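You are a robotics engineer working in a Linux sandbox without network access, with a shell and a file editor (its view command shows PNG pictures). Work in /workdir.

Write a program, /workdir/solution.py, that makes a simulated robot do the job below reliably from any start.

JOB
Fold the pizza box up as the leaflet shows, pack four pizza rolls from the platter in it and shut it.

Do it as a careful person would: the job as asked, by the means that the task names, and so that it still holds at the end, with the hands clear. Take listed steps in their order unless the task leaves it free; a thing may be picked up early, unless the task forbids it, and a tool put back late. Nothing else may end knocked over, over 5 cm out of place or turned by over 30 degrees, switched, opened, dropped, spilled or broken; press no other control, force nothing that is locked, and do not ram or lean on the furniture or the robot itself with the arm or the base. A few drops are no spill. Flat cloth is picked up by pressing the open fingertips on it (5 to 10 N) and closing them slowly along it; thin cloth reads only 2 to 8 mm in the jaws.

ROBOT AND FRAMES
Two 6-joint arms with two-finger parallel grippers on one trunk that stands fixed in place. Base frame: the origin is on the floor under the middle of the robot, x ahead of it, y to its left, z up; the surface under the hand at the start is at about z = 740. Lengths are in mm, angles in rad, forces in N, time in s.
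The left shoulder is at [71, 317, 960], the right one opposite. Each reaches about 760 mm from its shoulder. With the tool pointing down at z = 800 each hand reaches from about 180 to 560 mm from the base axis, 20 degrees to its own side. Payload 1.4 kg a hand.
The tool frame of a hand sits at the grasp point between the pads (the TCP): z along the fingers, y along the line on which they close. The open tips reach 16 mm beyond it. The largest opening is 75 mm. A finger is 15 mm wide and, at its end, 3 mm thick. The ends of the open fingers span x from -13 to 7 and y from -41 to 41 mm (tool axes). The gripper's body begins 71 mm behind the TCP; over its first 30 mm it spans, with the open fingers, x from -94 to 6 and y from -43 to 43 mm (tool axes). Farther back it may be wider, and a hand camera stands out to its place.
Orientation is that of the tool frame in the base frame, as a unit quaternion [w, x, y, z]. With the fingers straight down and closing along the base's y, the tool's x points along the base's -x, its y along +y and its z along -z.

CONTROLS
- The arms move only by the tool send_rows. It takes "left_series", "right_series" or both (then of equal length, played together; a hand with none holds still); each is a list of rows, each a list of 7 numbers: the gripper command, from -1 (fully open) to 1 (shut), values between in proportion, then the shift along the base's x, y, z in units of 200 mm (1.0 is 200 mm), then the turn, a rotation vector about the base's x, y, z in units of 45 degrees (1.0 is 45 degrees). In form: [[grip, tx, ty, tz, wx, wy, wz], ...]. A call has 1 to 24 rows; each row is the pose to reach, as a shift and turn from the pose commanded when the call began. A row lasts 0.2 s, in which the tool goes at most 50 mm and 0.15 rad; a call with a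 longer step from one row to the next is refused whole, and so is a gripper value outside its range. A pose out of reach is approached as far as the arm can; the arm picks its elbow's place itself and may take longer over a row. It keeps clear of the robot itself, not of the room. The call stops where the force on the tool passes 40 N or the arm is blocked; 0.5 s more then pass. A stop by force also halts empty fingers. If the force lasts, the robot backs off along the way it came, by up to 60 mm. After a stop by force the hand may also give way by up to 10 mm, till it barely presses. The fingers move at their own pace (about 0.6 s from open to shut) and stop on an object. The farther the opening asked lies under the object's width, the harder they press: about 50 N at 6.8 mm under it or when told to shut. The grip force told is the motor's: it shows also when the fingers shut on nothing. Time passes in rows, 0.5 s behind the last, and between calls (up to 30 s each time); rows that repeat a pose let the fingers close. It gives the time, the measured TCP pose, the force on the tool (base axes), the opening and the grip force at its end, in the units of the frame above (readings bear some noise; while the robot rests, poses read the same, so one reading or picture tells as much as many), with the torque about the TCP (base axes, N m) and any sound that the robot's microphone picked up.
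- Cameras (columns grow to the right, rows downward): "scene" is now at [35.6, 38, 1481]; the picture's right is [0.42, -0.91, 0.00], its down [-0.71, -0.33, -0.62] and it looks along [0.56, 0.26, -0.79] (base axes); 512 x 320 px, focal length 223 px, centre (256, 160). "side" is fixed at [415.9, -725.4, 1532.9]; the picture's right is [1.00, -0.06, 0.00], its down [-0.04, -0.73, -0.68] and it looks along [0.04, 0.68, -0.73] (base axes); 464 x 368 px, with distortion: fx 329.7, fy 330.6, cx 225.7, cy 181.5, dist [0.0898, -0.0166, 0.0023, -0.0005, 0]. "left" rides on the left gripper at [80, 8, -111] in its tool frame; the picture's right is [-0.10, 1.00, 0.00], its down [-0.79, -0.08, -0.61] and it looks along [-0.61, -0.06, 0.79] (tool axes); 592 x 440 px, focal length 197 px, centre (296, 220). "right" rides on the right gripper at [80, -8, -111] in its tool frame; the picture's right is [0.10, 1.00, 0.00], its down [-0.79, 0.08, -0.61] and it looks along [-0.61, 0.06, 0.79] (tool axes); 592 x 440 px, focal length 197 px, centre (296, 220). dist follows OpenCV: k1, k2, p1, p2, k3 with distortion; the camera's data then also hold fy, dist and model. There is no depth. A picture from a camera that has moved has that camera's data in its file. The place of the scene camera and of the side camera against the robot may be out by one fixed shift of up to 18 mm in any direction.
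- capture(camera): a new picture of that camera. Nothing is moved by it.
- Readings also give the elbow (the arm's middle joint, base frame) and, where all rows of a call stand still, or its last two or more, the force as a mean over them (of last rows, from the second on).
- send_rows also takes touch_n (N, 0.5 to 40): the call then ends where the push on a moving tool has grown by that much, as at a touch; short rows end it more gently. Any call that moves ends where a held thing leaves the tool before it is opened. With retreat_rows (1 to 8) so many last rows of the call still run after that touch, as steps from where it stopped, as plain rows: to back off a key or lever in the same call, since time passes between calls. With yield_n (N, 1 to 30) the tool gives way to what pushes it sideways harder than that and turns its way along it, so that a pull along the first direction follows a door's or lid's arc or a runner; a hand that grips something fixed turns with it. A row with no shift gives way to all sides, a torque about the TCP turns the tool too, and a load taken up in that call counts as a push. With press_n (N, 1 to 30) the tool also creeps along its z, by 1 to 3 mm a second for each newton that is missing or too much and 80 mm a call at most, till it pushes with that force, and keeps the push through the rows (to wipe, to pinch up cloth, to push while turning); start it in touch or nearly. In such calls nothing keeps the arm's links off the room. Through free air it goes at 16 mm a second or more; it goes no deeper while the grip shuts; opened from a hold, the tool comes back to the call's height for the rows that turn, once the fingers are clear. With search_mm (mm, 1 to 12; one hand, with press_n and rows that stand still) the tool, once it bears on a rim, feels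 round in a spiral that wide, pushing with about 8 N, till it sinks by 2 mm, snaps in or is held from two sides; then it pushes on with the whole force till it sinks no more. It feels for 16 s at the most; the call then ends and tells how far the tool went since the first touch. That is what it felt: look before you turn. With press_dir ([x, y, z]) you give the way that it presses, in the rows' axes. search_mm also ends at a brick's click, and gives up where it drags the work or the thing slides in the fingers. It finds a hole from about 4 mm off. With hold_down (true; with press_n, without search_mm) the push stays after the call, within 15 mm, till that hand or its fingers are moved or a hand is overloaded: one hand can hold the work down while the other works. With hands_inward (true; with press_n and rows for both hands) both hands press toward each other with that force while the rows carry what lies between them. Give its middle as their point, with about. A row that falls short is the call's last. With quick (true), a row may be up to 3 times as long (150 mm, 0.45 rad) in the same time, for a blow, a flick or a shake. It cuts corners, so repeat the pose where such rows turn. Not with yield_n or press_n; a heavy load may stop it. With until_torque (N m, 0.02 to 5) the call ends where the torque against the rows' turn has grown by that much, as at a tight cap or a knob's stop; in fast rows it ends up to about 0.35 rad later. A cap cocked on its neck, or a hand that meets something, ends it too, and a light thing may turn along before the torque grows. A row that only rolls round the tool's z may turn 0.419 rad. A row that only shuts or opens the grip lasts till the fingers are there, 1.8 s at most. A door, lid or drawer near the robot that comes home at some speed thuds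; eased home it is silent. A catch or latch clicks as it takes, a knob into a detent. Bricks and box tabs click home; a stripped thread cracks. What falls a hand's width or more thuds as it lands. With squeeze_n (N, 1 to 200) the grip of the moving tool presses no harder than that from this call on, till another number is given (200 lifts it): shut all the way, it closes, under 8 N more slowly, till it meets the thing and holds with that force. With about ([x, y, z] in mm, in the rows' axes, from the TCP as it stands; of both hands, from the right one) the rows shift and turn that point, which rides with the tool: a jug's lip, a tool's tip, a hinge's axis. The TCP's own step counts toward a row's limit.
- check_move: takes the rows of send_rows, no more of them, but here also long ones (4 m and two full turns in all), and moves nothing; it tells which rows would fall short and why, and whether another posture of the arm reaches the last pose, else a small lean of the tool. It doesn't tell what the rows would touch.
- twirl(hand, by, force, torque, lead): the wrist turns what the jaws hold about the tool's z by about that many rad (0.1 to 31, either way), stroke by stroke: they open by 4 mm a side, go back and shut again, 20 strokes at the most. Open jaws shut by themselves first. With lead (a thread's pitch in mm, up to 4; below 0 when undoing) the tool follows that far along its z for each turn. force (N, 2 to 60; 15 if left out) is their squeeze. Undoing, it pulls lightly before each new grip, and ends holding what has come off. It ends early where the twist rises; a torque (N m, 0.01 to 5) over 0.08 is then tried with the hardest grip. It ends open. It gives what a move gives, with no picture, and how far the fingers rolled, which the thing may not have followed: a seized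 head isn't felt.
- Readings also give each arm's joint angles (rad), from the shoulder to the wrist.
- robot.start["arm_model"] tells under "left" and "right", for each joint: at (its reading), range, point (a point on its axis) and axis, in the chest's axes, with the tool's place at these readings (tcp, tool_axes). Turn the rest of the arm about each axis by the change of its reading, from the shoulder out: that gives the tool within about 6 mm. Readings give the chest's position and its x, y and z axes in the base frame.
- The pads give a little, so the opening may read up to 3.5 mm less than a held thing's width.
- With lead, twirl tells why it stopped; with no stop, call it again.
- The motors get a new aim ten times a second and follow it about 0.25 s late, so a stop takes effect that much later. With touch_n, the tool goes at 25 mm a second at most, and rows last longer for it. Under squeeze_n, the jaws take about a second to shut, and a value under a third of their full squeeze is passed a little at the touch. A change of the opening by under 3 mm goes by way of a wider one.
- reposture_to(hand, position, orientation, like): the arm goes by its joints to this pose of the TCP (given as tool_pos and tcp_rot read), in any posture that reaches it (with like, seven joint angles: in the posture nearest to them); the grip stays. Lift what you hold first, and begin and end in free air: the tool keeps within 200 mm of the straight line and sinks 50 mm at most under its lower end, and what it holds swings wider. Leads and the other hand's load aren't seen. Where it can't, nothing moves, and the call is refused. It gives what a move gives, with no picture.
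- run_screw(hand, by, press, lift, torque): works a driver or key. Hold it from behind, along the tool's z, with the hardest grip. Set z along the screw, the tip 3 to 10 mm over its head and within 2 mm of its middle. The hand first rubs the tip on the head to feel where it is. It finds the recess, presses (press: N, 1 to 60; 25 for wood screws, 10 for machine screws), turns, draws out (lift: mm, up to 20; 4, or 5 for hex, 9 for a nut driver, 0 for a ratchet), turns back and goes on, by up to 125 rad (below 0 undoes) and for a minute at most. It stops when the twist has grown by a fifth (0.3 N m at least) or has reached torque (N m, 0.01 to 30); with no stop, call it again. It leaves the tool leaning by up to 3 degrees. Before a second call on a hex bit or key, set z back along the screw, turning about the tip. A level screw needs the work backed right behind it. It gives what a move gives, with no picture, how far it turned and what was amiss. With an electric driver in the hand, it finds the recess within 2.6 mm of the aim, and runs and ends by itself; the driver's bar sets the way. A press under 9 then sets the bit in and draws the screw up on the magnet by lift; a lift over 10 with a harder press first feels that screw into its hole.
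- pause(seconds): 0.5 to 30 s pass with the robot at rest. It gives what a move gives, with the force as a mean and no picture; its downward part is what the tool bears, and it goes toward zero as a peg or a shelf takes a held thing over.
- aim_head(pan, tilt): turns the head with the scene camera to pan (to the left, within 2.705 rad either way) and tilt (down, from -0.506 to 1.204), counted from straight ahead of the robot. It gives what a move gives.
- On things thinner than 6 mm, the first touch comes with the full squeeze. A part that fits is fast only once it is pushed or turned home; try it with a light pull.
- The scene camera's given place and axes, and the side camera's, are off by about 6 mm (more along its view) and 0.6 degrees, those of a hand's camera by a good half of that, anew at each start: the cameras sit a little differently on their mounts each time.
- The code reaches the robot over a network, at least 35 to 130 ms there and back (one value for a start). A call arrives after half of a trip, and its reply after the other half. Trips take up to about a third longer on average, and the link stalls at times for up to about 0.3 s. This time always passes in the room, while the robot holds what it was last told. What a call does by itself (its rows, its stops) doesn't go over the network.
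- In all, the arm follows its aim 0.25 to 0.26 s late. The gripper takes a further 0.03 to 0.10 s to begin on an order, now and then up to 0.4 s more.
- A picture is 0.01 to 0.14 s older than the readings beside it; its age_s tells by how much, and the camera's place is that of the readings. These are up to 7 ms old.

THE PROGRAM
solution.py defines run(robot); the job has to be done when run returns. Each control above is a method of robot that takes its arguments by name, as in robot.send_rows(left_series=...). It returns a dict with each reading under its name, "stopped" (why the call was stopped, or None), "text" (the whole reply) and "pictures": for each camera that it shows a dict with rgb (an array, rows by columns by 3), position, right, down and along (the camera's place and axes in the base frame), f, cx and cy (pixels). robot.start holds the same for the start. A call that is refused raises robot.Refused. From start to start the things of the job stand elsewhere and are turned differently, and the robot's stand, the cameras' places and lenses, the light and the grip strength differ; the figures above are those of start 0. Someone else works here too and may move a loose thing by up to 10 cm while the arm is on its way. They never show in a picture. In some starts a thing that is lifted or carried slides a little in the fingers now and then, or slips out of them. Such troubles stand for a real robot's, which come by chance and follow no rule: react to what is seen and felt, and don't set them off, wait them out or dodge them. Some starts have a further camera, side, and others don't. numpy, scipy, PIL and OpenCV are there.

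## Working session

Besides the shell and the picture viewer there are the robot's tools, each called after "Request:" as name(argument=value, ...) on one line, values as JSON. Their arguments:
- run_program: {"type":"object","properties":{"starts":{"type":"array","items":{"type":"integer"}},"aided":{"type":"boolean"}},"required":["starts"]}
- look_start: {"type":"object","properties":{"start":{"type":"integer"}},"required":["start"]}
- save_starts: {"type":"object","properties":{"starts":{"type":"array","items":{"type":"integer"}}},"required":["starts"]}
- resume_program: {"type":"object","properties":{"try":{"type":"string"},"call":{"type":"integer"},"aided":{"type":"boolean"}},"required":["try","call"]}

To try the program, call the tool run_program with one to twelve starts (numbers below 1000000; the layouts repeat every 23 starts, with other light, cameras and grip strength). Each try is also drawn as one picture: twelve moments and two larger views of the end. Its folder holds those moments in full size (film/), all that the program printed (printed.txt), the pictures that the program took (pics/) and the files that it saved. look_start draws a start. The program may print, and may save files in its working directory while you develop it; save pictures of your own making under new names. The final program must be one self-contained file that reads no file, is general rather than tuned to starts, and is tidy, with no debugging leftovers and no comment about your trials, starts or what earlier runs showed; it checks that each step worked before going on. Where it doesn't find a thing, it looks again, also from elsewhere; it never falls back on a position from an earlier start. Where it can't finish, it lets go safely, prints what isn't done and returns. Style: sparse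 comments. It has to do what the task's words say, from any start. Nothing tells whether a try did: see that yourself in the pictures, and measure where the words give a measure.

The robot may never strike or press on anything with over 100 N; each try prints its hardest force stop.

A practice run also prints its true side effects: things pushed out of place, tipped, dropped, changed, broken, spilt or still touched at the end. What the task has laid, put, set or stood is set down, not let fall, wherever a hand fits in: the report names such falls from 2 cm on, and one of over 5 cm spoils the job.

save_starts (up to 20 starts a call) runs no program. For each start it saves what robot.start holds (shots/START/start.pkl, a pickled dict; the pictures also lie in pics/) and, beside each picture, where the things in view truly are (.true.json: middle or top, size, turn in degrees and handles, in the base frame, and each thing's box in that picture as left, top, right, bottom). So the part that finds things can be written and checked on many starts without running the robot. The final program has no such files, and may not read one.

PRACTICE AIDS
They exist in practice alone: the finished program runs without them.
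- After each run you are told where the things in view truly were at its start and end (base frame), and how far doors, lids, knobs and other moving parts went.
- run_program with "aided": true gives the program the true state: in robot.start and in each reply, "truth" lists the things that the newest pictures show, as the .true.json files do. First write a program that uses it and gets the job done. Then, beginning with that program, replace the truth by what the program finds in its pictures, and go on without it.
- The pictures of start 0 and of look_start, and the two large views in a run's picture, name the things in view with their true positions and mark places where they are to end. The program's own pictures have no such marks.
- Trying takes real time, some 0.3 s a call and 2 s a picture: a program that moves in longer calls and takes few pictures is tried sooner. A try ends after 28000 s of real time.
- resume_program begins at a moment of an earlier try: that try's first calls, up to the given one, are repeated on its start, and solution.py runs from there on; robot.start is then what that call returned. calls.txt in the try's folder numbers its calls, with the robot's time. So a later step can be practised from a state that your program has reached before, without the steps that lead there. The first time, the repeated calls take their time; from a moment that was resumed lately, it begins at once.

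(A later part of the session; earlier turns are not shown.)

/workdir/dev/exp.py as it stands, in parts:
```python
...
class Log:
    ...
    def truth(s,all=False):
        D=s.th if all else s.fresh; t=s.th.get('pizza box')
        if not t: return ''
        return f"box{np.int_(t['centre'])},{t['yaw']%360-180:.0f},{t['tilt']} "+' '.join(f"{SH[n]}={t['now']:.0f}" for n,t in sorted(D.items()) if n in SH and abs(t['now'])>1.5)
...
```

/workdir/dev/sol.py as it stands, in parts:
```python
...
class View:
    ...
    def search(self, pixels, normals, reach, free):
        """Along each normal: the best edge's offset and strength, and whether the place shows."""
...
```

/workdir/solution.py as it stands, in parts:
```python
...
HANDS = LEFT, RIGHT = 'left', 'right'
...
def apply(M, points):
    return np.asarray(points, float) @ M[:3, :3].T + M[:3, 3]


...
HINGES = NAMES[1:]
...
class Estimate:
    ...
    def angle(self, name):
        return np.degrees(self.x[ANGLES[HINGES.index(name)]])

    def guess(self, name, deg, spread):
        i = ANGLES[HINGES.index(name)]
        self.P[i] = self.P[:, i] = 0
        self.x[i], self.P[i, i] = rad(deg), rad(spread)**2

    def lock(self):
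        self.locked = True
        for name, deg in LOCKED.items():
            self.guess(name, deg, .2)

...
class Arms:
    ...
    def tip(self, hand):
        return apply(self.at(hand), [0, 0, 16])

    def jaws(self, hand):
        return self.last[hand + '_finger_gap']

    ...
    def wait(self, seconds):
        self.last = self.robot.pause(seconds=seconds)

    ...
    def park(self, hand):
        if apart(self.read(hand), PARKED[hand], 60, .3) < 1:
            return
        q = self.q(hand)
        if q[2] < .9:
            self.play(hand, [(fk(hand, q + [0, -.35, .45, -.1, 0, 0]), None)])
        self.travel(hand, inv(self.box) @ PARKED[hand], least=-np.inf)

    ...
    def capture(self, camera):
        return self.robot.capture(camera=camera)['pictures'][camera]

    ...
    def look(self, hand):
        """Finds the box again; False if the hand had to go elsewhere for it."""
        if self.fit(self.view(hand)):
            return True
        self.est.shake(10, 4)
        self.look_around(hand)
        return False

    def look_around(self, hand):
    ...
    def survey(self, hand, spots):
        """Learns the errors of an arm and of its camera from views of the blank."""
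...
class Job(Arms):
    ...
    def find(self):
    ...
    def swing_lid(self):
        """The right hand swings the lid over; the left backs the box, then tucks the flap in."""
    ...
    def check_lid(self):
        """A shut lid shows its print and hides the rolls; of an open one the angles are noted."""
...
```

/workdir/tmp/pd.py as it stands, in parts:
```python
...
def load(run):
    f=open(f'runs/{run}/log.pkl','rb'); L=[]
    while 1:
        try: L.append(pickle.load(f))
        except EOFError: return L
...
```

View /workdir/tmp/m.png

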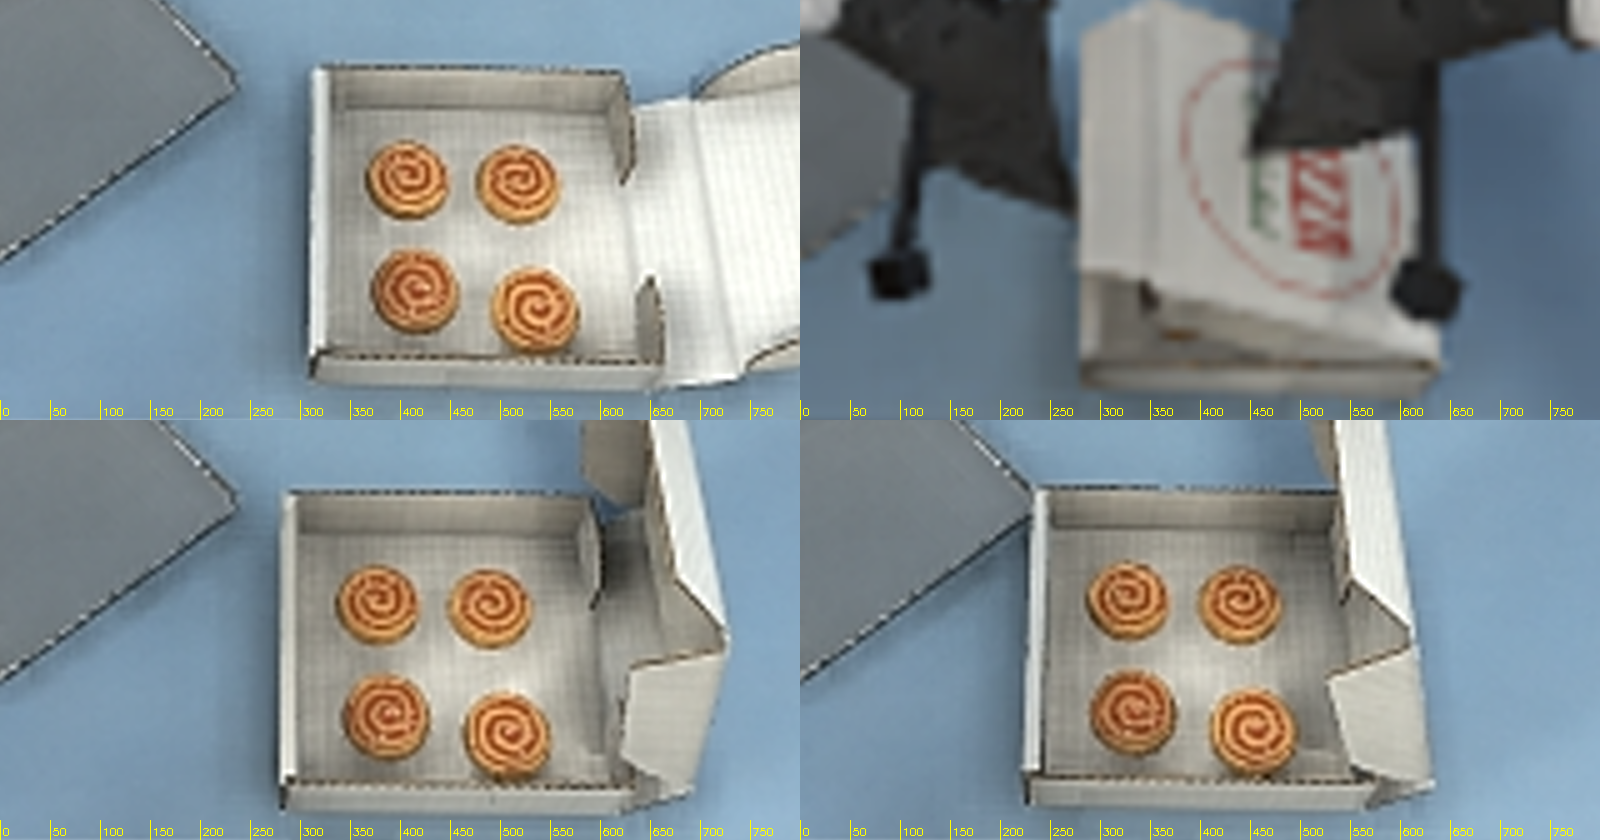

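```bash
cd /workdir && grep -l "does not stay shut\|lid jams" runs/*/printed.txt runs/*/out.txt 2>/dev/null | tr '\n' ' '; echo; python3 - <<'E'
import glob,re
for f in sorted(glob.glob('/workdir/runs/*/trace.txt')):
    L=[l for l in open(f) if ('swing_lid' in l or 'check_lid' in l or 'tuck' in l) and 'LID=' in l]
    if not L: continue
    g=lambda l,n:int((re.search(r' '+n+r'=(-?\d+)',l) or [0,-1])[1])
    S=[l for l in L if 'check_lid' not in l]
    if not S: continue
    k=max(range(len(S)),key=lambda i:g(S[i],'FL'))
    print(f[14:27],'FL0',g(S[0],'FL'),'fW',g(S[0],'fW'),'nW',g(S[0],'nW'),'peak',g(S[k],'FL'),'at LID',g(S[k],'LID'),'| seq',' '.join(f"{g(l,'LID')}/{g(l,'FL')}" for l in S if g(l,'FL')>75 and g(l,'LID')>60)[:150],'| end',[(g(l,'LID'),g(l,'FL')) for l in L[-1:]])
E
```

```text
runs/086_start132/printed.txt runs/086_start134/printed.txt runs/072_start26/out.txt runs/075_start57/out.txt 
072_start26/t FL0 54 fW 74 nW 70 peak 54 at LID -2 | seq  | end [(42, 54)]
074_start47/t FL0 54 fW 85 nW 91 peak 107 at LID 72 | seq 69/80 69/85 69/102 69/103 70/105 72/107 79/106 80/106 80/104 83/103 84/93 89/91 89/91 89/90 91/89 92/88 93/88 | end [(93, 88)]
074_start51/t FL0 54 fW 85 nW 92 peak 102 at LID 74 | seq 70/82 71/86 72/97 72/98 72/98 74/102 81/102 85/91 85/91 85/91 88/90 88/90 88/90 90/89 91/88 93/87 94/85 94/86 94/85 | end [(94, 85)]
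074_start53/t FL0 54 fW 86 nW 93 peak 111 at LID 75 | seq 72/79 72/99 72/100 75/111 77/110 77/110 81/108 81/108 81/107 83/106 83/104 88/92 88/90 92/88 92/87 93/87 94/86 94/85 94/85 94/85 | end [(94, 85)]
074_start54/t FL0 55 fW 85 nW 94 peak 109 at LID 71 | seq 71/94 71/98 71/109 72/109 78/108 82/107 82/107 83/108 84/102 86/92 90/90 90/90 91/89 92/88 93/87 92/88 93/87 | end [(93, 87)]
074_start61/t FL0 54 fW 85 nW 92 peak 100 at LID 81 | seq 72/84 72/84 73/97 74/97 74/97 76/97 81/100 81/100 81/99 87/90 87/90 90/89 92/88 93/87 93/87 94/85 | end [(94, 85)]
075_start57/t FL0 54 fW 86 nW 93 peak 103 at LID 74 | seq 72/89 72/90 73/100 73/101 74/101 74/103 81/103 83/91 83/91 83/91 88/90 88/90 90/89 94/86 94/85 94/85 94/85 | end [(94, 85)]
075_start62/t FL0 54 fW 85 nW 92 peak 108 at LID 70 | seq 70/87 70/89 70/108 70/108 72/108 75/108 82/107 82/107 82/106 84/105 85/93 90/90 90/89 91/89 91/89 93/88 92/88 93/87 | end [(93, 87)]
075_start67/t FL0 55 fW 86 nW 93 peak 107 at LID 70 | seq 70/86 70/89 70/101 70/107 73/107 76/106 83/105 83/105 83/106 83/106 82/106 82/105 84/94 88/92 88/92 90/90 91/89 92/88 92/88 92/88 | end [(92, 88)]
077_start69/t FL0 55 fW 86 nW 93 peak 104 at LID 73 | seq 70/76 71/81 71/92 71/93 72/101 73/101 73/102 73/104 81/102 85/91 85/91 88/90 88/90 90/89 93/86 94/86 94/86 94/85 | end [(94, 85)]
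077_start73/t FL0 55 fW 86 nW 93 peak 110 at LID 71 | seq 71/76 71/88 71/92 71/110 71/110 74/109 80/108 81/109 81/109 87/90 89/90 89/90 91/88 93/87 94/86 94/86 94/85 | end [(94, 85)]
077_start75/t FL0 55 fW 86 nW 94 peak 110 at LID 72 | seq 71/79 71/90 71/96 72/110 73/110 76/109 82/108 82/108 82/107 87/90 87/90 91/89 92/88 92/88 92/88 94/86 | end [(94, 86)]
077_start79/t FL0 54 fW 86 nW 92 peak 106 at LID 73 | seq 71/88 71/90 71/93 73/106 73/106 74/106 79/105 85/105 86/103 86/92 88/91 88/90 91/88 92/88 92/88 94/86 94/86 94/84 94/84 | end [(94, 84)]
077_start81/t FL0 54 fW 86 nW 94 peak 105 at LID 73 | seq 71/86 71/90 72/102 72/103 73/105 73/105 82/101 84/91 84/91 84/91 88/90 88/90 88/90 90/89 93/87 94/85 94/85 94/85 | end [(94, 85)]
077_start82/t FL0 54 fW 85 nW 93 peak 108 at LID 72 | seq 72/87 72/88 72/103 72/106 72/108 74/108 82/106 84/91 84/91 89/90 89/90 91/89 93/87 93/87 93/87 94/86 | end [(94, 86)]
077_start83/t FL0 55 fW 85 nW 92 peak 111 at LID 71 | seq 70/77 70/93 71/97 71/111 72/111 73/110 76/109 81/109 81/109 82/108 82/108 83/105 83/104 87/92 88/91 88/91 92/88 92/88 93/87 93/87 93/87 | end [(93, 87)]
077_start86/t FL0 51 fW 85 nW 91 peak 108 at LID 73 | seq 73/86 73/88 73/108 73/108 76/108 82/107 82/108 82/108 88/90 90/89 90/89 93/87 94/85 94/85 94/85 | end [(94, 85)]
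077_start89/t FL0 54 fW 85 nW 93 peak 109 at LID 74 | seq 72/76 72/78 72/94 72/96 74/109 75/108 80/108 82/107 83/107 83/100 88/90 88/90 91/88 93/86 94/85 94/85 95/85 | end [(95, 85)]
077_start90/t FL0 53 fW 85 nW 92 peak 109 at LID 76 | seq 70/84 70/86 70/105 70/108 70/108 71/108 76/108 76/108 76/109 76/108 80/107 82/106 82/94 89/90 90/90 90/90 91/89 93/87 93/87 | end [(93, 87)]
077_start91/t FL0 54 fW 86 nW 92 peak 108 at LID 71 | seq 70/88 70/89 70/105 71/108 72/107 75/107 83/106 83/107 83/104 87/90 87/90 91/88 91/88 92/88 93/87 94/85 94/85 94/85 | end [(94, 85)]
```

```bash
cd /workdir && for d in $(grep -l "^resumed" runs/*/out.txt | tail -6 | xargs -n1 dirname); do echo $d $(stat -c %y $d/solution.py | cut -c12-19) $(stat -c %y $d/film.png | cut -c12-19) $(head -1 $d/out.txt) $(tail -1 $d/out.txt | cut -c1-20); done; sed -n 509,515p runs/086_start134/calls.txt
cat > dev/x_lid.py <<'E'
import os
PK='/workdir/tmp/lid134.pkl'
s.est.lock(); s.clicked=True
for h in HANDS: s.opening[h]=s.jaws(h)
if os.path.exists(PK):
    s.est,s.rolls,s.head_error=pickle.load(open(PK,'rb'))
else:
    for n,a in dict(nBE=86,fBE=87,nW=93,fW=85,FL=54,BW=24,LID=0).items(): s.est.guess(n,a,1)
    s.find(); s.park(RIGHT)
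    s.survey(LEFT,[(100,10,80,15),(110,30,100,25),(150,0,60,35),(30,0,110,20)])
    s.look(LEFT); s.park(LEFT); s.look_around(RIGHT); s.park(RIGHT)
    pickle.dump((s.est,s.rolls,s.head_error),open(PK,'wb'))
print('EST',s.est.x[:3],{n:round(s.est.angle(n)) for n in HINGES},s.robot.truth(True))
fol=Job.follow
def follow(s,hand,M,*a,fol=fol,**k):
    r=fol(s,hand,M,*a,**k)
    if hand==RIGHT:
        s.robot.th={'pizza box':s.robot.th['pizza box']}
        if 95<apply(M,[0,0,16])[2]<180 and apply(M,[0,0,16])[0]>-100: s.capture('side' if 'side' in s.robot.start.get('pictures',{}) else 'scene'); s.capture(LEFT); s.capture(RIGHT)
        print(' push',s.tip(hand),round(r,1),s.robot.truth(True))
    return r
Dev.follow=follow
try: s.swing_lid(); s.wait(3); s.check_lid(); print('SHUT')
except Stuck as e: print('STUCK',e)
E
dev/cfg code=x_lid.py dump=0
```

```text
runs/071_start38 20:43:55 00:00:00 resumed 304.5 304.5 END 314 458.3 box[ 4
runs/072_start26 20:57:05 00:00:00 resumed 302.6 302.6 END 642 927.2 box[ 3
509 795.3 s send_rows
510 796.3 s aim_head
511 796.4 s capture
512 799.3 s send_rows
513 804.7 s send_rows
514 804.7 s capture
515 806.0 s send_rows
```

Request:
resume_program(try="086_start134", call=511, aided=true)

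```text
start 134: the program ran to its end; ended at 798 s after 2 calls; force stops 1, the hardest at 40 N; side effects: none; picture: runs/087_start134/film.png
truly, at the start (base frame, mm): pizza box middle [418.0, -198.0, 741.0], turned -147.0 degrees; pizza roll middle [524.0, 163.0, 754.0], turned 146.0 degrees; pizza box inside top [419.0, -200.0, 743.0], turned -147.0 degrees; pizza roll middle [453.0, 211.0, 754.0], turned -134.0 degrees; pizza roll middle [400.0, 132.0, 754.0], turned 26.0 degrees; pizza roll middle [472.0, 85.0, 754.0], turned -54.0 degrees; pizza box inner wall middle [323.0, -52.0, 741.0], turned to 0.0 degrees (shut 90.0, open 0.0); pizza box wall top middle [338.0, -74.0, 741.0], turned to -0.0 degrees (shut 90.0, open 0.0); pizza box right front ear middle [255.0, -159.0, 741.0], turned to -0.0 degrees (shut 90.0, open 0.0); pizza box front wall middle [352.0, -97.0, 741.0], turned to -0.0 degrees (shut 90.0, open 0.0); pizza box left front ear middle [448.0, -33.0, 741.0], turned to -0.0 degrees (shut 90.0, open 0.0); pizza box right side middle [321.0, -261.0, 741.0], turned to 0.0 degrees (shut 90.0, open 0.0); pizza box left side middle [515.0, -135.0, 741.0], turned to 0.0 degrees (shut 90.0, open 0.0); platter middle [462.0, 148.0, 745.0], turned 146.0 degrees; pizza box right back ear middle [387.0, -362.0, 741.0], turned to 0.0 degrees (shut 90.0, open 0.0); pizza box back wall middle [484.0, -300.0, 741.0], turned to -0.0 degrees (shut 90.0, open 0.0)
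truly, at the end (base frame, mm): pizza box middle [342.0, -117.0, 741.0], turned -180.0 degrees; pizza roll middle [378.0, -148.0, 753.0], turned -99.0 degrees; pizza box inside top [342.0, -118.0, 743.0], turned -180.0 degrees; pizza roll middle [306.0, -155.0, 753.0], turned 25.0 degrees; pizza roll middle [382.0, -73.0, 753.0], turned 117.0 degrees; pizza roll middle [306.0, -81.0, 753.0], turned -118.0 degrees; pizza box lid flap middle [343.0, -434.0, 843.0], turned to 53.7 degrees (shut 90.0, open 0.0); pizza box right lid wing middle [257.0, -340.0, 811.0], turned to 93.6 degrees (shut 90.0, open 0.0); pizza box lid middle [342.0, -344.0, 792.0], turned to -1.4 degrees (shut 90.0, open 0.0); pizza box left lid wing middle [431.0, -340.0, 811.0], turned to 85.1 degrees (shut 90.0, open 0.0)
truly, parts that move: pizza box inner wall turns from 90 (shut) to 0 (open) degrees: 0 at the start, 0 to 110.5 on the way, 98.9 at the end; pizza box wall top turns from 90 (shut) to 0 (open) degrees: -0 at the start, -0.1 to 97.4 on the way, 80.1 at the end; pizza box right front ear turns from 90 (shut) to 0 (open) degrees: -0 at the start, -14.3 to 154.2 on the way, 89.6 at the end; pizza box front wall turns from 90 (shut) to 0 (open) degrees: -0 at the start, -0.6 to 90.6 on the way, 89.5 at the end; pizza box left front ear turns from 90 (shut) to 0 (open) degrees: -0 at the start, -10.3 to 161.1 on the way, 89.6 at the end; pizza box right side turns from 90 (shut) to 0 (open) degrees: 0 at the start, 0 to 141.4 on the way, 88.7 at the end; pizza box left side turns from 90 (shut) to 0 (open) degrees: 0 at the start, 0 to 141 on the way, 90.9 at the end; pizza box right back ear turns from 90 (shut) to 0 (open) degrees: 0 at the start, -14.3 to 161 on the way, 86.8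 at the end
```

```bash
cd /workdir && d=$(ls -d runs/* | tail -1) && echo $d && cut -c1-220 $d/out.txt; ls $d/pics | grep png | tr '\n' ' '
```

```text
runs/087_start134
Traceback (most recent call last):
  File "/workdir/dev/exp.py", line 102, in run
    if 'code' in CFG: exec(open('/workdir/dev/'+CFG['code']).read(),{**globals(),'s':j})
                      ~~~~^^^^^^^^^^^^^^^^^^^^^^^^^^^^^^^^^^^^^^^^^^^^^^^^^^^^^^^^^^^^^^
  File "<string>", line 9, in <module>
  File "/workdir/dev/sol.py", line 1214, in find
    self.survey(RIGHT, [(-20, 0, 50, 0), (-130, 20, 90, 20), (-230, 30, 90, 20),
    ~~~~~~~~~~~^^^^^^^^^^^^^^^^^^^^^^^^^^^^^^^^^^^^^^^^^^^^^^^^^^^^^^^^^^^^^^^^^
  File "/workdir/dev/sol.py", line 1131, in survey
    raise Stuck('the blank is out of reach')
sol.Stuck: the blank is out of reach
END 2 796.4 box[ 342 -117  741],0,0 fW=85 FL=54 nW=94
561_scene.png 563_scene.png 
```

```bash
cd /workdir; cat src/d_job.py
```

```text
# ---- The job

ALONG = {'nS': (0, -45, 45), 'fS': (0, -45, 45), 'nW': (-10, 20, -40), 'fW': (-10, 20, -40),
         'FL': (0, -35, 35)}
PEAK = {'nS': 138, 'fS': 138, 'nW': 144, 'fW': 144, 'FL': 105}
FLIPS = (0, 1)
QUARTERS = np.array([(-1, -1), (-1, 1), (1, -1), (1, 1)])
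SHUT = dict(BW=89, LID=92, FL=87)
HEAD_TILT = 1.


def grasp(xy, z, yaw, tilt):
    R = rz(yaw) @ ry(-tilt) @ DOWN
    return T(R, [*xy, z] - R @ [0, 0, 12])


def packed(xy):
    return abs(xy).max() < 80


def free_spots(rolls):
    """The roomiest place in each quarter of the box that can take another roll."""
    def room(spot):
        return min([72] + [norm(spot - xy) for xy in rolls])

    best = [max((quarter * xy for xy in product((37, 43, 49), repeat=2)),
                key=lambda spot: room(spot) - norm(spot) / 2) for quarter in QUARTERS]
    return [spot for spot in best if room(spot) > 60]


def rocked(deg):
    """The motion that tips the box back over its rear crease."""
    return about([-96.6, 0, 0], [0, -rad(deg), 0])


class Job(Arms):

    def __init__(self, robot):
        super().__init__(robot)
        self.bends = dict.fromkeys(HINGES, 0)
        self.head_error, self.tried = np.zeros(2), []

    # Finding things

    def overview(self, pan=0):
        for hand in HANDS:
            self.park(hand)
        self.robot.aim_head(pan=pan, tilt=HEAD_TILT)
        picture = self.capture('scene')
        return picture, T(None, [*self.head_error, 0]) @ camera_pose(picture)

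    def spot_box(self, picture, C):
        score, *place = locate(picture, self.arm_mask(picture, HANDS), C, self.angles,
                               (440, -190, np.pi / 2), 266, 90)[0]
        return np.array(place) if score > .3 else None

    def read_room(self, picture, C):
        self.est.edge = table_edge(picture, C)
        self.rolls = find_rolls(picture, C, self.est.edge)
        self.est.leaflet = leaflet_foot(picture, C, self.est.edge, self.box, self.rolls)

    def find(self):
        for pan in (0, -.4, .4):
            picture, C = self.overview(pan)
            place = self.spot_box(picture, C)
            if place is not None:
                break
        else:
            raise Stuck('the box is not to be seen')
        self.est.place(place, 20, 2.5)
        if RIGHT in self.est.eye:
            self.est.P[SHIFT[LEFT][:2], SHIFT[LEFT][:2]] += 12**2
            self.look_around(RIGHT)
            return
        self.read_room(picture, C)
        self.survey(RIGHT, [(-20, 0, 50, 0), (-130, 20, 90, 20), (-230, 30, 90, 20),
                            (-30, 30, 70, 20)])
        picture, C = self.overview()
        place = self.spot_box(picture, C)
        if place is not None and norm(self.est.x[:2] - place[:2]) < 55:
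            self.head_error = self.est.x[:2] - place[:2]
            self.read_room(picture, T(None, [*self.head_error, 0]) @ C)

    def on_table(self, point):
        return apply(self.box, point)[0] > self.est.edge + 6

    # Moving the box

    def wall(self, name, X, flip, pitch=0, lean=0, depth=22, angle=None):
        """The pose that grips a side wall."""
        angle = angle or self.est.angle(name)
        return finger(self.crease(name), X if name == 'nS' else -X, *polar(48.3 - depth, angle),
                      angle + lean, 0, flip, pitch)

    def grip(self, hand, M, gap=30):
        self.exact(hand, M, gap)
        self.to(hand, M, 0, squeeze_n=200)
        self.stay(hand, 1)
        return self.jaws(hand) > .8

    def let_go(self, hand, M, gap=30, lift=50):
        self.to(hand, M, gap)
        self.to(hand, raised(M, lift))

    def off_wall(self, name):
        """The motion that slips the open fingers off a side wall."""
        return T(None, self.crease(name)[:3, :3] @ [0, *polar(45, self.est.angle(name))])

    def take_wall(self, name, M):
        gap = np.clip(self.est.angle(name) / 2, 28, 42)
        self.exact(RIGHT, self.off_wall(name) @ M, gap, 2.5)
        return self.grip(RIGHT, M, gap)

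    def way_to(self, goal):
        return between(np.eye(4), inv(self.box) @ goal, 15, .06)

    def shift(self, goal):
        """Slides the box toward a pose by one of its side walls."""
        self.park(LEFT)
        way = self.way_to(goal)
        options = product((1, .5), self.walls(), (-40, 30), FLIPS, (0, -20, 20), (0, 10, 25))

        def poses(part, *option):
            M, last = self.wall(*option, depth=24), int(part * (len(way) - 1))
            return [self.off_wall(option[0]) @ M, M, way[last // 2] @ M, way[last] @ M]

        def cost(part, name, X, flip, pitch, lean):
            return 2 - 2 * part + .3 * (name == 'fS') + X / 400 + abs(pitch) / 100 + lean / 50

        part, *option = self.approach(RIGHT, 30, options, poses, cost, gap=30)
        M, way = self.wall(*option, depth=24), self.way_to(goal)
        held, motion = self.take_wall(option[0], M), np.eye(4)
        if held:
            start = self.at(RIGHT)
            self.move(RIGHT, [(X @ M, 0) for X in way[:int(part * (len(way) - 1)) + 1]])
            motion = self.at(RIGHT) @ inv(start)
        self.move(RIGHT, [(motion @ M, 30)] * 2 + [(motion @ self.off_wall(option[0]) @ M, 30)])
        self.est.x[:3] = x_y_yaw(self.box @ motion)
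        self.est.shake(6, 4)
        self.look(RIGHT)

    def drag(self, goal):
        """Draws the flat blank toward a pose under the open fingertips."""
        def poses(X, Y, azimuth):
            M = over(X, Y, 3, azimuth)
            return [raised(M, 40), M, T(None, shift) @ M]

        shift = (inv(self.box) @ goal)[:3, 3]
        shift *= min(1, 90 / (norm(shift) + 1))
        places = product((0, -60, 60, -200), (0, 45), range(0, 360, 45))
        options = [o for o in places if self.on_table([o[0], o[1] + 40, 0])]
        _, M, end = poses(*self.approach(RIGHT, 75, options, poses, gap=75))
        self.exact(RIGHT, raised(M, 8), 75, 2)
        self.move(RIGHT, [(M, 75, [0, 0, -n]) for n in (0, 5, 10)]
                  + [(X, 75, [0, 0, -10]) for X in between(M, end, 12, 1)])
        self.to(RIGHT, raised(self.at(RIGHT), 45))
        self.est.x[:2] += (self.box[:3, :3] @ shift)[:2] * .7
        self.est.shake(20, 5)
        self.look(RIGHT)

    def stand(self, x, y=-190, front=200):
        """A pose for the box near x and y: safely on the table, its front clear of the platter."""
        x = max(x, self.est.edge + 55)
        y = min([y] + [b - 76 - front for a, b in self.rolls if abs(a - x) < 165 and b > 0])
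        return T(rz(90), [x, y, self.box[2, 3]])

    def settle(self, goal, mm=14):
        for k in range(5):
            if apart(self.box, goal, mm + 2 * k, rad(4)) < 1:
                return
            self.shift(goal)
        raise Stuck('the box does not stay where it is put')

    # Creasing the sides, the wings and the flap

    def pinch_pose(self, name, x, flip, inside, phi, gap):
        """The inner fingertip stands on the card inside the crease."""
        return finger(self.crease(name), x, -inside, 1.5, phi, gap, flip, 0, -1)

    def pins(self, name, inside):
        return [(x, flip) for x, flip in product(ALONG[name], FLIPS)
                if self.on_table(apply(self.crease(name), [x, -inside, 0]))]

    def pinch_plan(self, name):
        inside = min(68 - WIDTH[name], 22)

        def poses(*option):
            M = self.pinch_pose(name, *option, inside, 86, 73)
            return [raised(M, 45), M, self.pinch_pose(name, *option, inside, 118, 50)]

        return self.pins(name, inside), poses, lambda x, flip: abs(x) / 200

    def pinch(self, name):
        """Lifts a flat panel: one finger pins the card, the other rolls the panel's edge up."""
        k = sum(tried == name for tried, _ in self.tried)
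        phi, margin = (86, 85.2, 86.8, 84.5, 87.5)[k % 5], (6, 6, 11)[k % 3]
        options, poses, cost = self.pinch_plan(name)
        option = self.approach(RIGHT, 73, options, poses,
                               lambda *o: cost(*o) + self.tried.count((name, o)) / 6, gap=70)
        self.tried.append((name, option))
        start, inside = self.est.angle(name), min(74 - margin - WIDTH[name], 22)
        span = WIDTH[name] * np.cos(rad(start)) + inside
        wide, tight, side = span + margin, WIDTH[name] - 13, -(-1)**option[1]
        force = self.crease(name)[:3, :3] @ [0, -3, -21]

        def pose(phi, gap):
            return self.pinch_pose(name, *option, inside, phi, gap)

        self.exact(RIGHT, raised(pose(phi, wide), 10), wide, 1)
        press = [(pose(phi, wide), wide, k * force, side * wide / 2) for k in (0, .15, .4, .7, 1)]
        shut = [(pose(phi, span), tight, force, side * span / 2)] * 3
        roll = [(pose(a, span - (a - 87)**2 / 200), tight, force, side * span / 2)
                for a in np.linspace(phi, 118, 6)[1:]]
        if (self.move(RIGHT, [(raised(pose(phi, wide), 4), wide)] + press)
                and self.move(RIGHT, shut, squeeze_n=13)):
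            self.move(RIGHT, roll, step=49, turn=.149)
        held = self.jaws(RIGHT) > tight + 4
        if held:
            self.wait(4)
        self.to(RIGHT, self.at(RIGHT), wide)
        self.to(RIGHT, raised(pose(112, wide), 50), squeeze_n=200)
        self.est.shake(3, 1)
        self.expect(**{name: (start - 3, max(start + 4, 18 * held), start + (27 if held else 15))})
        self.look(RIGHT)

    def crimp_pose(self, name, x, flip, pitch, angle, phi, depth, gap):
        """The outer finger lies under the panel's edge, with so much of it beyond the edge."""
        tip = polar(WIDTH[name], angle) - polar(depth, phi) + polar(1.5, phi - 90)
        return finger(self.crease(name), x, *tip, phi, gap, flip, pitch, 1)

    def crimp_depth(self, name, start, phi):
        return min((WIDTH[name] * np.sin(rad(start)) - .5) / np.sin(rad(phi)), 18)

    def crimp_plan(self, name, turns):
        start, peak = max(self.est.angle(name), 15), PEAK[name]

        def poses(x, flip, pitch, phi, turn):
            depth = self.crimp_depth(name, start, phi)
            out = [self.crimp_pose(name, x, flip, pitch, a, max(a, phi), depth, 20)
                   for a in (start, 90, turn)]
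            return [drawn_back(out[0], 38)] + out

        def cost(x, flip, pitch, phi, turn):
            return abs(x) / 200 + abs(pitch) / 150 + phi / 45 - turn / 40 + .8 * (turn < peak)

        return (product(ALONG[name], FLIPS, (0, -20, 20, -40),
                        sorted({max(phi, start) for phi in (55, 70, 84)}), turns), poses, cost)

    def crimp(self, name):
        """Grips a lifted panel, bends it far over and holds it; False if the fingers missed."""
        peak = PEAK[name]
        turns = [peak] if name == 'FL' else [peak + 8, peak + 4, peak, 128, 112, 96]
        *place, phi, turn = self.approach(RIGHT, 30, *self.crimp_plan(name, turns),
                                          skip=branch(name))
        start, seconds = max(self.est.angle(name), 12), .5 if name == 'FL' else 10
        phi = max(phi, start)
        depth = self.crimp_depth(name, start, phi)
        gap = min(depth * np.tan(rad(phi - start)) + 3, .8 * WIDTH[name])

        def pose(angle, gap=3):
            return self.crimp_pose(name, *place, angle, max(angle, phi), depth, gap)

        wide = T(None, self.crease(name)[:3, :3] @ [0, *polar(3, phi - 90)]) @ pose(start, gap + 7)
        self.exact(RIGHT, drawn_back(wide, depth + 8), gap + 7)
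        self.to(RIGHT, wide, step=5)
        self.exact(RIGHT, wide, gap + 7, 1.3)
        self.move(RIGHT, [(pose(start, gap), 0)] * 2, squeeze_n=200)
        held, rest = self.jaws(RIGHT) > .8, lasting(turn, seconds + .5)
        if held:
            held = self.move(RIGHT, [(pose(a), 0) for a in np.linspace(start, turn, 12)[1:]])
            self.wait(seconds)
            held, back = held and .8 < self.jaws(RIGHT) < 5, max(rest, phi - 10)
            self.move(RIGHT, [(pose(a), 0) for a in np.linspace(turn, back, 6)[1:]])
            self.let_go(RIGHT, pose(back), 25, 45)
        else:
            self.to(RIGHT, drawn_back(pose(start, gap), 45), 30)
        self.est.shake(8, 3)
        self.expect(**{name: (rest - 21, rest, rest + 3) if held else (0, start, 81)})
        self.bends[name] += held and turn >= peak
        self.look(RIGHT)
        return held

    def squeeze_span(self, name):
        """How far a standing panel's edge lies outside its crease, and the pinning tip inside."""
        edge = WIDTH[name] * np.cos(rad(max(self.est.angle(name), 55))) + 1.5
        return edge, min(68 - edge, 42)

    def squeeze_plan(self, name):
        inside = self.squeeze_span(name)[1]

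        def poses(*option):
            M = self.pinch_pose(name, *option, inside, 95, 75)
            return [raised(M, 60), M, self.pinch_pose(name, *option, inside, 122, 50)]

        return self.pins(name, inside), poses, lambda x, flip: abs(x) / 200

    def squeeze(self, name, top=122):
        """Pins the card inside a standing panel and shuts the jaws to lay the panel nearly flat."""
        option = self.approach(RIGHT, 75, *self.squeeze_plan(name), gap=70)
        (edge, inside), peak = self.squeeze_span(name), PEAK[name] + 14
        touch = inside + edge - 5
        end = ((1.5 + inside * np.sin(rad(peak)) + 1.5 * np.cos(rad(peak)))
               / np.sin(rad(peak - top + 90)))

        def row(phi, gap, share=1, inward=2):
            force = self.crease(name)[:3, :3] @ [0, -inward, -22] * share
            return (self.pinch_pose(name, *option, inside, phi, gap), gap, force,
                    -(-1)**option[1] * gap / 2)

        self.exact(RIGHT, raised(row(95, 75)[0], 10), 75, 2)
        roll = zip(np.linspace(95, top, 6), np.linspace(70, touch, 6))
        shut = np.linspace(touch - 4, end - 1.5, max(int((touch - end - 3) / 4), 2))
        done = (self.move(RIGHT, [row(95, 75, k) for k in (0, .3, .65, 1)], squeeze_n=200)
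                and self.move(RIGHT, [row(*r) for r in roll])
                and self.move(RIGHT, [row(top, gap, 1, 6) for gap in shut]))
        if done:
            self.wait(8)
            self.bends[name] += 1
        self.move(RIGHT, [row(top, gap, done) for gap in np.linspace(end + 5, touch, 5)]
                  + [row(100, 70)[:2]])
        self.to(RIGHT, raised(row(95, 70)[0], 60))
        self.est.shake(4, 2)
        rest = lasting(PEAK[name] if name in ('nS', 'fS') else peak, 8)
        self.expect(**{name: (rest - 45, rest, rest + 4)})
        self.look(RIGHT)

    def creased(self, name):
        """The oftener a panel has been bent all the way, the less its looks count."""
        short = lasting(PEAK[name], 1 if name == 'FL' else 10) - self.est.angle(name)
        return self.bends[name] and short < 2 + 4 * self.bends[name]

    def access(self, plan, **room):
        """How well the right hand gets at a place, up to 0.6."""
        (options, poses, _), top = plan, -1
        for option in options:
            if top < .6:
                top = max(top, self.rate(RIGHT, poses(*option), **room))
        return min(top, .6)
< truncated lines 340-539 >
...tips in path[8:]:
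            self.follow(LEFT, *pose(*option, *tips), most=14, tolerance=3, tries=3)
        self.follow(LEFT, pose(*option, (-8, 14), (1.5, 14))[0], 20, tries=3)
        doubled = self.seat()
        self.play(RIGHT, [(held, 30)])
        self.play(RIGHT, [(raised(held, 50), 30)])
        if not doubled:
            raise Stuck('the inner wall did not come down')
        self.est.lock()
        self.unsure = {}
        self.est.shake(5, 2)

    def seat(self):
        """Grips the doubled wall and tilts the grip, which slides the tabs down to their slots."""
        def tilted(deg):
            frame = self.crease('FW')
            return frame @ about([0, 1.5, 48], [rad(deg), 0, 0]) @ inv(frame) @ gripped

        self.stay(LEFT, 2, 12)
        self.stay(LEFT, 2, 0, squeeze_n=30)
        M = gripped = self.at(LEFT)
        for deg in (-5, -10, -15, -20):  # lifts an inner wall that drags on the base
            if 12 < self.jaws(LEFT) < 26:
                self.to(LEFT, tilted(deg), 0, squeeze_n=45)
        doubled = 6.5 < self.jaws(LEFT) < 14
        for deg in (4, 8, 12, 15, 18, 21):
            if doubled and not self.clicked:
                M = tilted(deg)
                self.to(LEFT, M, 0, [0, 0, -.4 * deg], squeeze_n=30)
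        self.to(LEFT, raised(M, 2), 30)
        self.to(LEFT, raised(gripped, 65), squeeze_n=200)
        return doubled

    def press_tabs(self, offset):
        """Feels where the doubled wall stands, then presses on its top till the tabs click."""
        def pose(flip, z, X=93.3):
            return finger(crease(FLAT, 'FW'), 0, X - 96.6, z - 1.5, 90, 0, flip)

        flip, = self.approach(RIGHT, 34, product(FLIPS),
                              lambda flip: [pose(flip, 90), pose(flip, 30)])
        self.grip(RIGHT, pose(flip, 32), 34)
        doubled, X = 6.5 < self.jaws(RIGHT) < 12, self.tip(RIGHT)[0] + offset
        self.let_go(RIGHT, pose(flip, 32), 24, 32)
        if doubled:
            self.exact(RIGHT, pose(flip, 58, X), 0, .8)
            for force in (0, 6, 12, 18, 24):
                if not self.clicked and self.tip(RIGHT)[2] > 44:
                    self.to(RIGHT, pose(flip, 51, X), 0, [0, 0, -force])
        self.to(RIGHT, pose(flip, 95, X))
        return doubled

    def front(self):
        if not self.est.locked:
            self.settle(self.stand(385))
            self.park(RIGHT)
            self.roll_front()
        self.park(LEFT)
        for offset in (-1, 1.5, -3):
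            if not self.clicked and not self.press_tabs(offset):
                self.est.locked = False
                self.expect(FW=(0, 55, 90), WT=(0, 45, 90), IW=(0, 50, 105))
                raise Stuck('the front wall has sprung open')
        if not self.clicked:
            raise Stuck('the tabs do not click home')
        self.look(RIGHT)

    # The back wall

    def packing_place(self):
        x = max(360, self.est.edge + 72)
        self.settle(self.stand(x, x - 470, 125))

    def back_wall(self):
        """Tips the box back onto its back wall, which creases that against the table."""
        def poses(top, *option):
            M = self.wall(*option, depth=26)
            return [raised(M, 45)] + [rocked(a) @ M for a in np.linspace(0, top, 5)]

        self.packing_place()
        if self.est.angle('BW') < 20:
            for name in ('nBE', 'fBE'):
                self.turn_in(name, 79)
        options = product((86, 74, 62), ('nS', 'fS'), (0, 25, -25), FLIPS, (0, -15, 15, -30, -40))
        top, *option = self.approach(
            RIGHT, 30, options, poses,
            lambda top, name, X, flip, pitch: (abs(X) + abs(pitch)) / 200 - top / 24,
            gap=30, skip=set(NAMES) - set(branch('LID')))
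        M = self.wall(*option, depth=26)
        if self.take_wall(option[0], M):
            self.move(RIGHT, [(raised(rocked(a) @ M, -3), 0) for a in np.linspace(5, top, 18)])
            self.wait(3)
            self.move(RIGHT, [(rocked(a) @ M, 0) for a in np.linspace(top, 0, 18)])
        self.let_go(RIGHT, M)
        self.est.shake(5, 2)
        self.expect(BW=(0, lasting(top) - 8, 54))
        self.look(RIGHT)
        if self.est.angle('BW') < 12:
            self.bends['nBE'] = self.bends['fBE'] = 0
            raise Stuck('the back wall does not come up')

    # The rolls

    def in_box_frame(self, rolls):
        return [apply(inv(self.box), [*xy, TABLE])[:2] for xy in rolls]

    def turns(self, xy, gap):
        """For each tilt of the hand at a roll's place: how good it is, the best yaw, the tilt."""
        def rate(*turn):
            return self.rate(LEFT, [grasp(xy, z, *turn) for z in (19, 78)], gap, ['base'], True)

        return [max((rate(yaw, tilt) - abs(yaw + 90) / 900 - tilt / 200, yaw, tilt)
                    for yaw in range(-190, -19, 15)) for tilt in (0, 12, 24, 34, 42)]

    def plan_carry(self, rolls):
        """A roll, a free spot, and the hand's yaw and tilt at each; makes room if need be."""
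        places = self.in_box_frame(rolls)
        crowded = not free_spots(places)
        loose = [k for k, xy in enumerate(places) if packed(xy) == crowded]
        for k in sorted(loose, key=lambda k: norm(places[k])):
            roll, self.rolls = places[k], rolls[:k] + rolls[k + 1:]
            takes, free = self.turns(roll, 72), free_spots(places[:k] + places[k + 1:])
            for spot in sorted(free, key=lambda spot: crowded * norm(spot - roll)):
                score, take, put = max((min(a[0], b[0]) - abs(a[2] - b[2]) / 12, a[1:], b[1:])
                                       for a, b in product(takes, self.turns(spot, 48))
                                       if abs(a[2] - b[2]) <= 12)
                if score > -np.inf:
                    return roll, take, spot, put
        raise Stuck('no more rolls are to be had')

    def rolls_in_view(self, hand, picture):
        C = self.est.camera(hand, self.q(hand))[0]
        return self.in_box_frame(find_rolls(picture, C, self.est.edge))

    def holds_roll(self):
        return self.opening[LEFT] == 0 and 30 < self.jaws(LEFT) < 55

    def grip_gently(self):
        """Jaws that press less than asked jerk further shut, so the hold is asked to be light."""
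        self.stay(LEFT, 1, 0, squeeze_n=3)
        self.stay(LEFT, 1, squeeze_n=1)

    def pick(self, roll, turn):
        """Takes a roll, unless it or a neighbour has been moved; gives the place where it lay."""
        self.travel(LEFT, grasp(roll, 85, *turn), 72)
        seen = self.rolls_in_view(LEFT, self.capture(LEFT))
        roll = next((xy for xy in seen if norm(xy - roll) < 30), None)
        if roll is None:
            return None
        self.exact(LEFT, grasp(roll, 42, *turn), 72, 2)
        M, seen = grasp(roll, 13, *turn), self.rolls_in_view(LEFT, self.capture(LEFT))
        others = [xy for xy in seen if norm(xy - roll) > 18]
        tips = apply(M, [[0, -37, 16], [0, 37, 16]])[:, :2]
        there = packed(roll) or len(others) < len(seen)
        if there and all(norm(tips - xy, axis=1).min() > 22 for xy in others):
            self.to(LEFT, M, step=15)
            if self.tip(LEFT)[2] < 19:
                self.grip_gently()
            self.to(LEFT, grasp(roll, 45, *turn), step=15)
        self.bias[LEFT] = np.zeros(3)
        return roll

    def set_down(self, xy, turn):
        self.exact(LEFT, grasp(xy, 36, *turn), None, 2)
        if self.holds_roll():
            self.to(LEFT, grasp(xy, 11, *turn), step=12)
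        self.stay(LEFT, 3, 60, squeeze_n=200)
        self.to(LEFT, grasp(xy, 85, *turn))

    def carry(self, roll, take, spot, put):
        roll, before = self.pick(roll, take), self.box
        if self.holds_roll() and roll[0] > 155:
            self.to(LEFT, grasp((162, -15), 45, -130, put[1]), step=30)
            if not self.fit(self.view(LEFT)) or apart(before, self.box, 20, .15) > 1:
                place = apply(inv(self.box) @ before, [*roll, 0])[:2]
                take = take[0] + np.degrees(change(self.box, before)[1][2]), take[1]
                self.to(LEFT, grasp(place, 45, *take), step=30)
                self.set_down(place, take)
                raise Stuck('the box is no longer where it was')
            self.to(LEFT, grasp((150, spot[1] / 2), 45, *put), step=30)
        if self.holds_roll():
            way = raised(self.at(LEFT), 29), grasp(spot, 74, *put)
            self.move(LEFT, [(M, 0) for M in way], step=30)
            self.set_down(spot, put)
        else:
            self.to(LEFT, raised(self.at(LEFT), 40), 72, squeeze_n=200)

    def pack(self):
        self.packing_place()
        for _ in range(10):
            for pan in (0, .45, -.3):
                rolls = find_rolls(*self.overview(pan), self.est.edge)
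                if len(rolls) >= 4:
                    break
            if sum(map(packed, self.in_box_frame(rolls))) >= 4:
                self.rolls = rolls
                return
            self.carry(*self.plan_carry(rolls))
        raise Stuck('the rolls do not get into the box')

    # The lid

    def behind_lid(self, wall, lid, flip, pitch, off=1.5):
        """The shut fingers on the lid's outside, at these angles of back wall and lid."""
        slope = wall + lid
        tip = (polar(48.1, wall) + polar(np.interp(slope, [50, 95], [158, 125]), slope)
               + polar(off, slope - 90))
        return finger(crease(FLAT, 'BW'), 0, *tip, np.interp(slope, [90, 180], [45, 70]), 0,
                      flip, pitch, -1)

    def swing_lid(self):
        """The right hand swings the lid over; the left backs the box, then tucks the flap in."""
        def horn(X, z, phi, flip, pitch):
            return finger(crease(FLAT, 'FW'), 0, X - 96.6, z - 1.5, phi, 0, flip, pitch)

        def pushes(*option):
            return ([self.behind_lid(max(wall - 10, 15), lid, *option, off=30)]
                    + [self.behind_lid(*angles, *option) for angles in arc + [(89, 90)]])

        def horns(*option):
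            return [horn(*place, *option) for place in ((125, 70, 55), (101, 38, 55), (77, 59, 72))]

        def push(angles, most):
            self.expect(BW=(15, angles[0], 90), LID=(0, max(angles[1] - 3, 0), 93))
            if self.follow(RIGHT, self.behind_lid(*angles, *right), 0, most, 3.5) > 15:
                raise Stuck('the lid jams')

        def tuck(X, z):
            self.follow(LEFT, horn(X, z, 72, *left), most=5)

        wall, lid = self.est.angle('BW'), max(self.est.angle('LID'), 0)
        arc = [(a, lid + 4) for a in np.linspace(wall, 89, int(abs(89 - wall) / 18) + 2)]
        arc += [(89, a) for a in (15, 25, 35, 45, 54, 61, 67) if a > lid + 6]
        options = list(product(FLIPS, (0, -15, 15)))
        right = self.choose(RIGHT, options, pushes, lambda flip, pitch: abs(pitch) / 100, gap=0)
        Q = postures(RIGHT, [self.aim(RIGHT, M) for M in pushes(*right)])[0]
        self.travel(RIGHT, drawn_back(pushes(*right)[0], 60), 0)
        left = self.approach(LEFT, 0, options, horns, lambda flip, pitch: abs(pitch) / 200,
                             gap=0, others=Q[:-1])
        self.exact(LEFT, horn(101, 38, 55, *left), 0)
        self.to(RIGHT, pushes(*right)[0])
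        for angles in arc:
            push(angles, 6)
        self.move(LEFT, [(horn(135, 50, 72, *left), 0), (horn(125, 80, 72, *left), 0)])
        push((89, 72), 8)
        angles = dict(BW=90, LID=70, FL=np.clip(self.est.angle('FL'), 52, 60))
        X, _, z = apply(frames(rad([angles.get(name, 0) for name in HINGES]))['FL'], [-367.3, 0, 0])
        self.exact(LEFT, horn(X + 10, z - 15, 72, *left), 0)
        for place in np.linspace([X, z - 15], [77, 59], 4):
            tuck(*place)
        push((89, 76), 8)
        push((89, 80), 8)
        tuck(84, 59)
        push((89, 85), 8)
        self.to(LEFT, horn(115, 88, 72, *left))
        for angle in (88, 92, 95):
            push((89, angle), 10)
        self.to(RIGHT, raised(self.behind_lid(89, 90, *right), 70), step=10)

    def check_lid(self):
        """A shut lid shows its print and hides the rolls; of an open one the angles are noted."""
        self.park(LEFT)
        for name, deg in SHUT.items():
            self.est.guess(name, deg, 1)
        self.unsure = {}
        for place in ((110, 90, 130), (135, 50, 110)):
            self.viewpoint(RIGHT, *place, (-30, -15, 15, 30))
            view = self.view(RIGHT)
            self.est.shake(8, 3)
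            self.fit(view)
            rolls = [xy for xy in self.rolls_in_view(RIGHT, view.picture) if abs(xy).max() < 90]
            C = inv(self.box) @ self.est.camera(RIGHT, view.q)[0]
            if not rolls and print_on_top(view.picture, C):
                return
        states = [dict(BW=wall, LID=lid, FL=55)
                  for wall, lid in product(range(46, 89, 7), range(40, 83, 4))]
        state = max(states, key=lambda state: self.est.score(view, **state))
        self.expect(**{name: (deg - 9, deg, deg + 9) for name, deg in state.items()})
        raise Stuck('the lid does not stay shut')

    def shut(self):
        self.packing_place()
        for hand in HANDS:
            self.park(hand)
        try:
            self.swing_lid()
        except Stuck:
            self.release()
            if self.unsure:
                self.expect(BW=(15, 50, 90), LID=(0, lasting(self.est.angle('LID')), 90))
            raise
        self.wait(3)
        self.check_lid()

    # The whole

    def release(self):
        """Takes the force off both hands, lets go and parks them."""
        for hand in HANDS + HANDS:
            try:
                if apart(self.read(hand), PARKED[hand], 60, .3) > 1:
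                    gap = self.jaws(hand) + 20 * (1 < self.jaws(hand) < 55)
                    self.play(hand, [(self.read(hand), gap)] * 2, squeeze_n=200)
                    self.park(hand)
            except (Stuck, self.robot.Refused):
                self.command[hand] = self.read(hand)

    def attempt(self, name, step):
        for k in range(5):
            try:
                if k and step != self.find:
                    self.find()
                step()
                return True
            except (Stuck, self.robot.Refused, np.linalg.LinAlgError) as trouble:
                print(f'While trying to {name}: {trouble}.')
                self.release()
        return False

    def steps(self):
        return [('find the blank', self.find), ('fold the sides up', self.sides),
                ('turn the ears in', self.ears), ('lock the front wall', self.front),
                ('crease the wings and the flap', self.lid_edges),
                ('raise the back wall', self.back_wall), ('pack the rolls', self.pack),
                ('shut the lid', self.shut)]

    def work(self):
        steps = self.steps()
        while steps and self.attempt(*steps[0]):
            steps.pop(0)
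        self.release()
        print('Not done: ' + ', '.join(name for name, _ in steps) + '.' if steps else 'All done.')


def run(robot):
    Job(robot).work()
```

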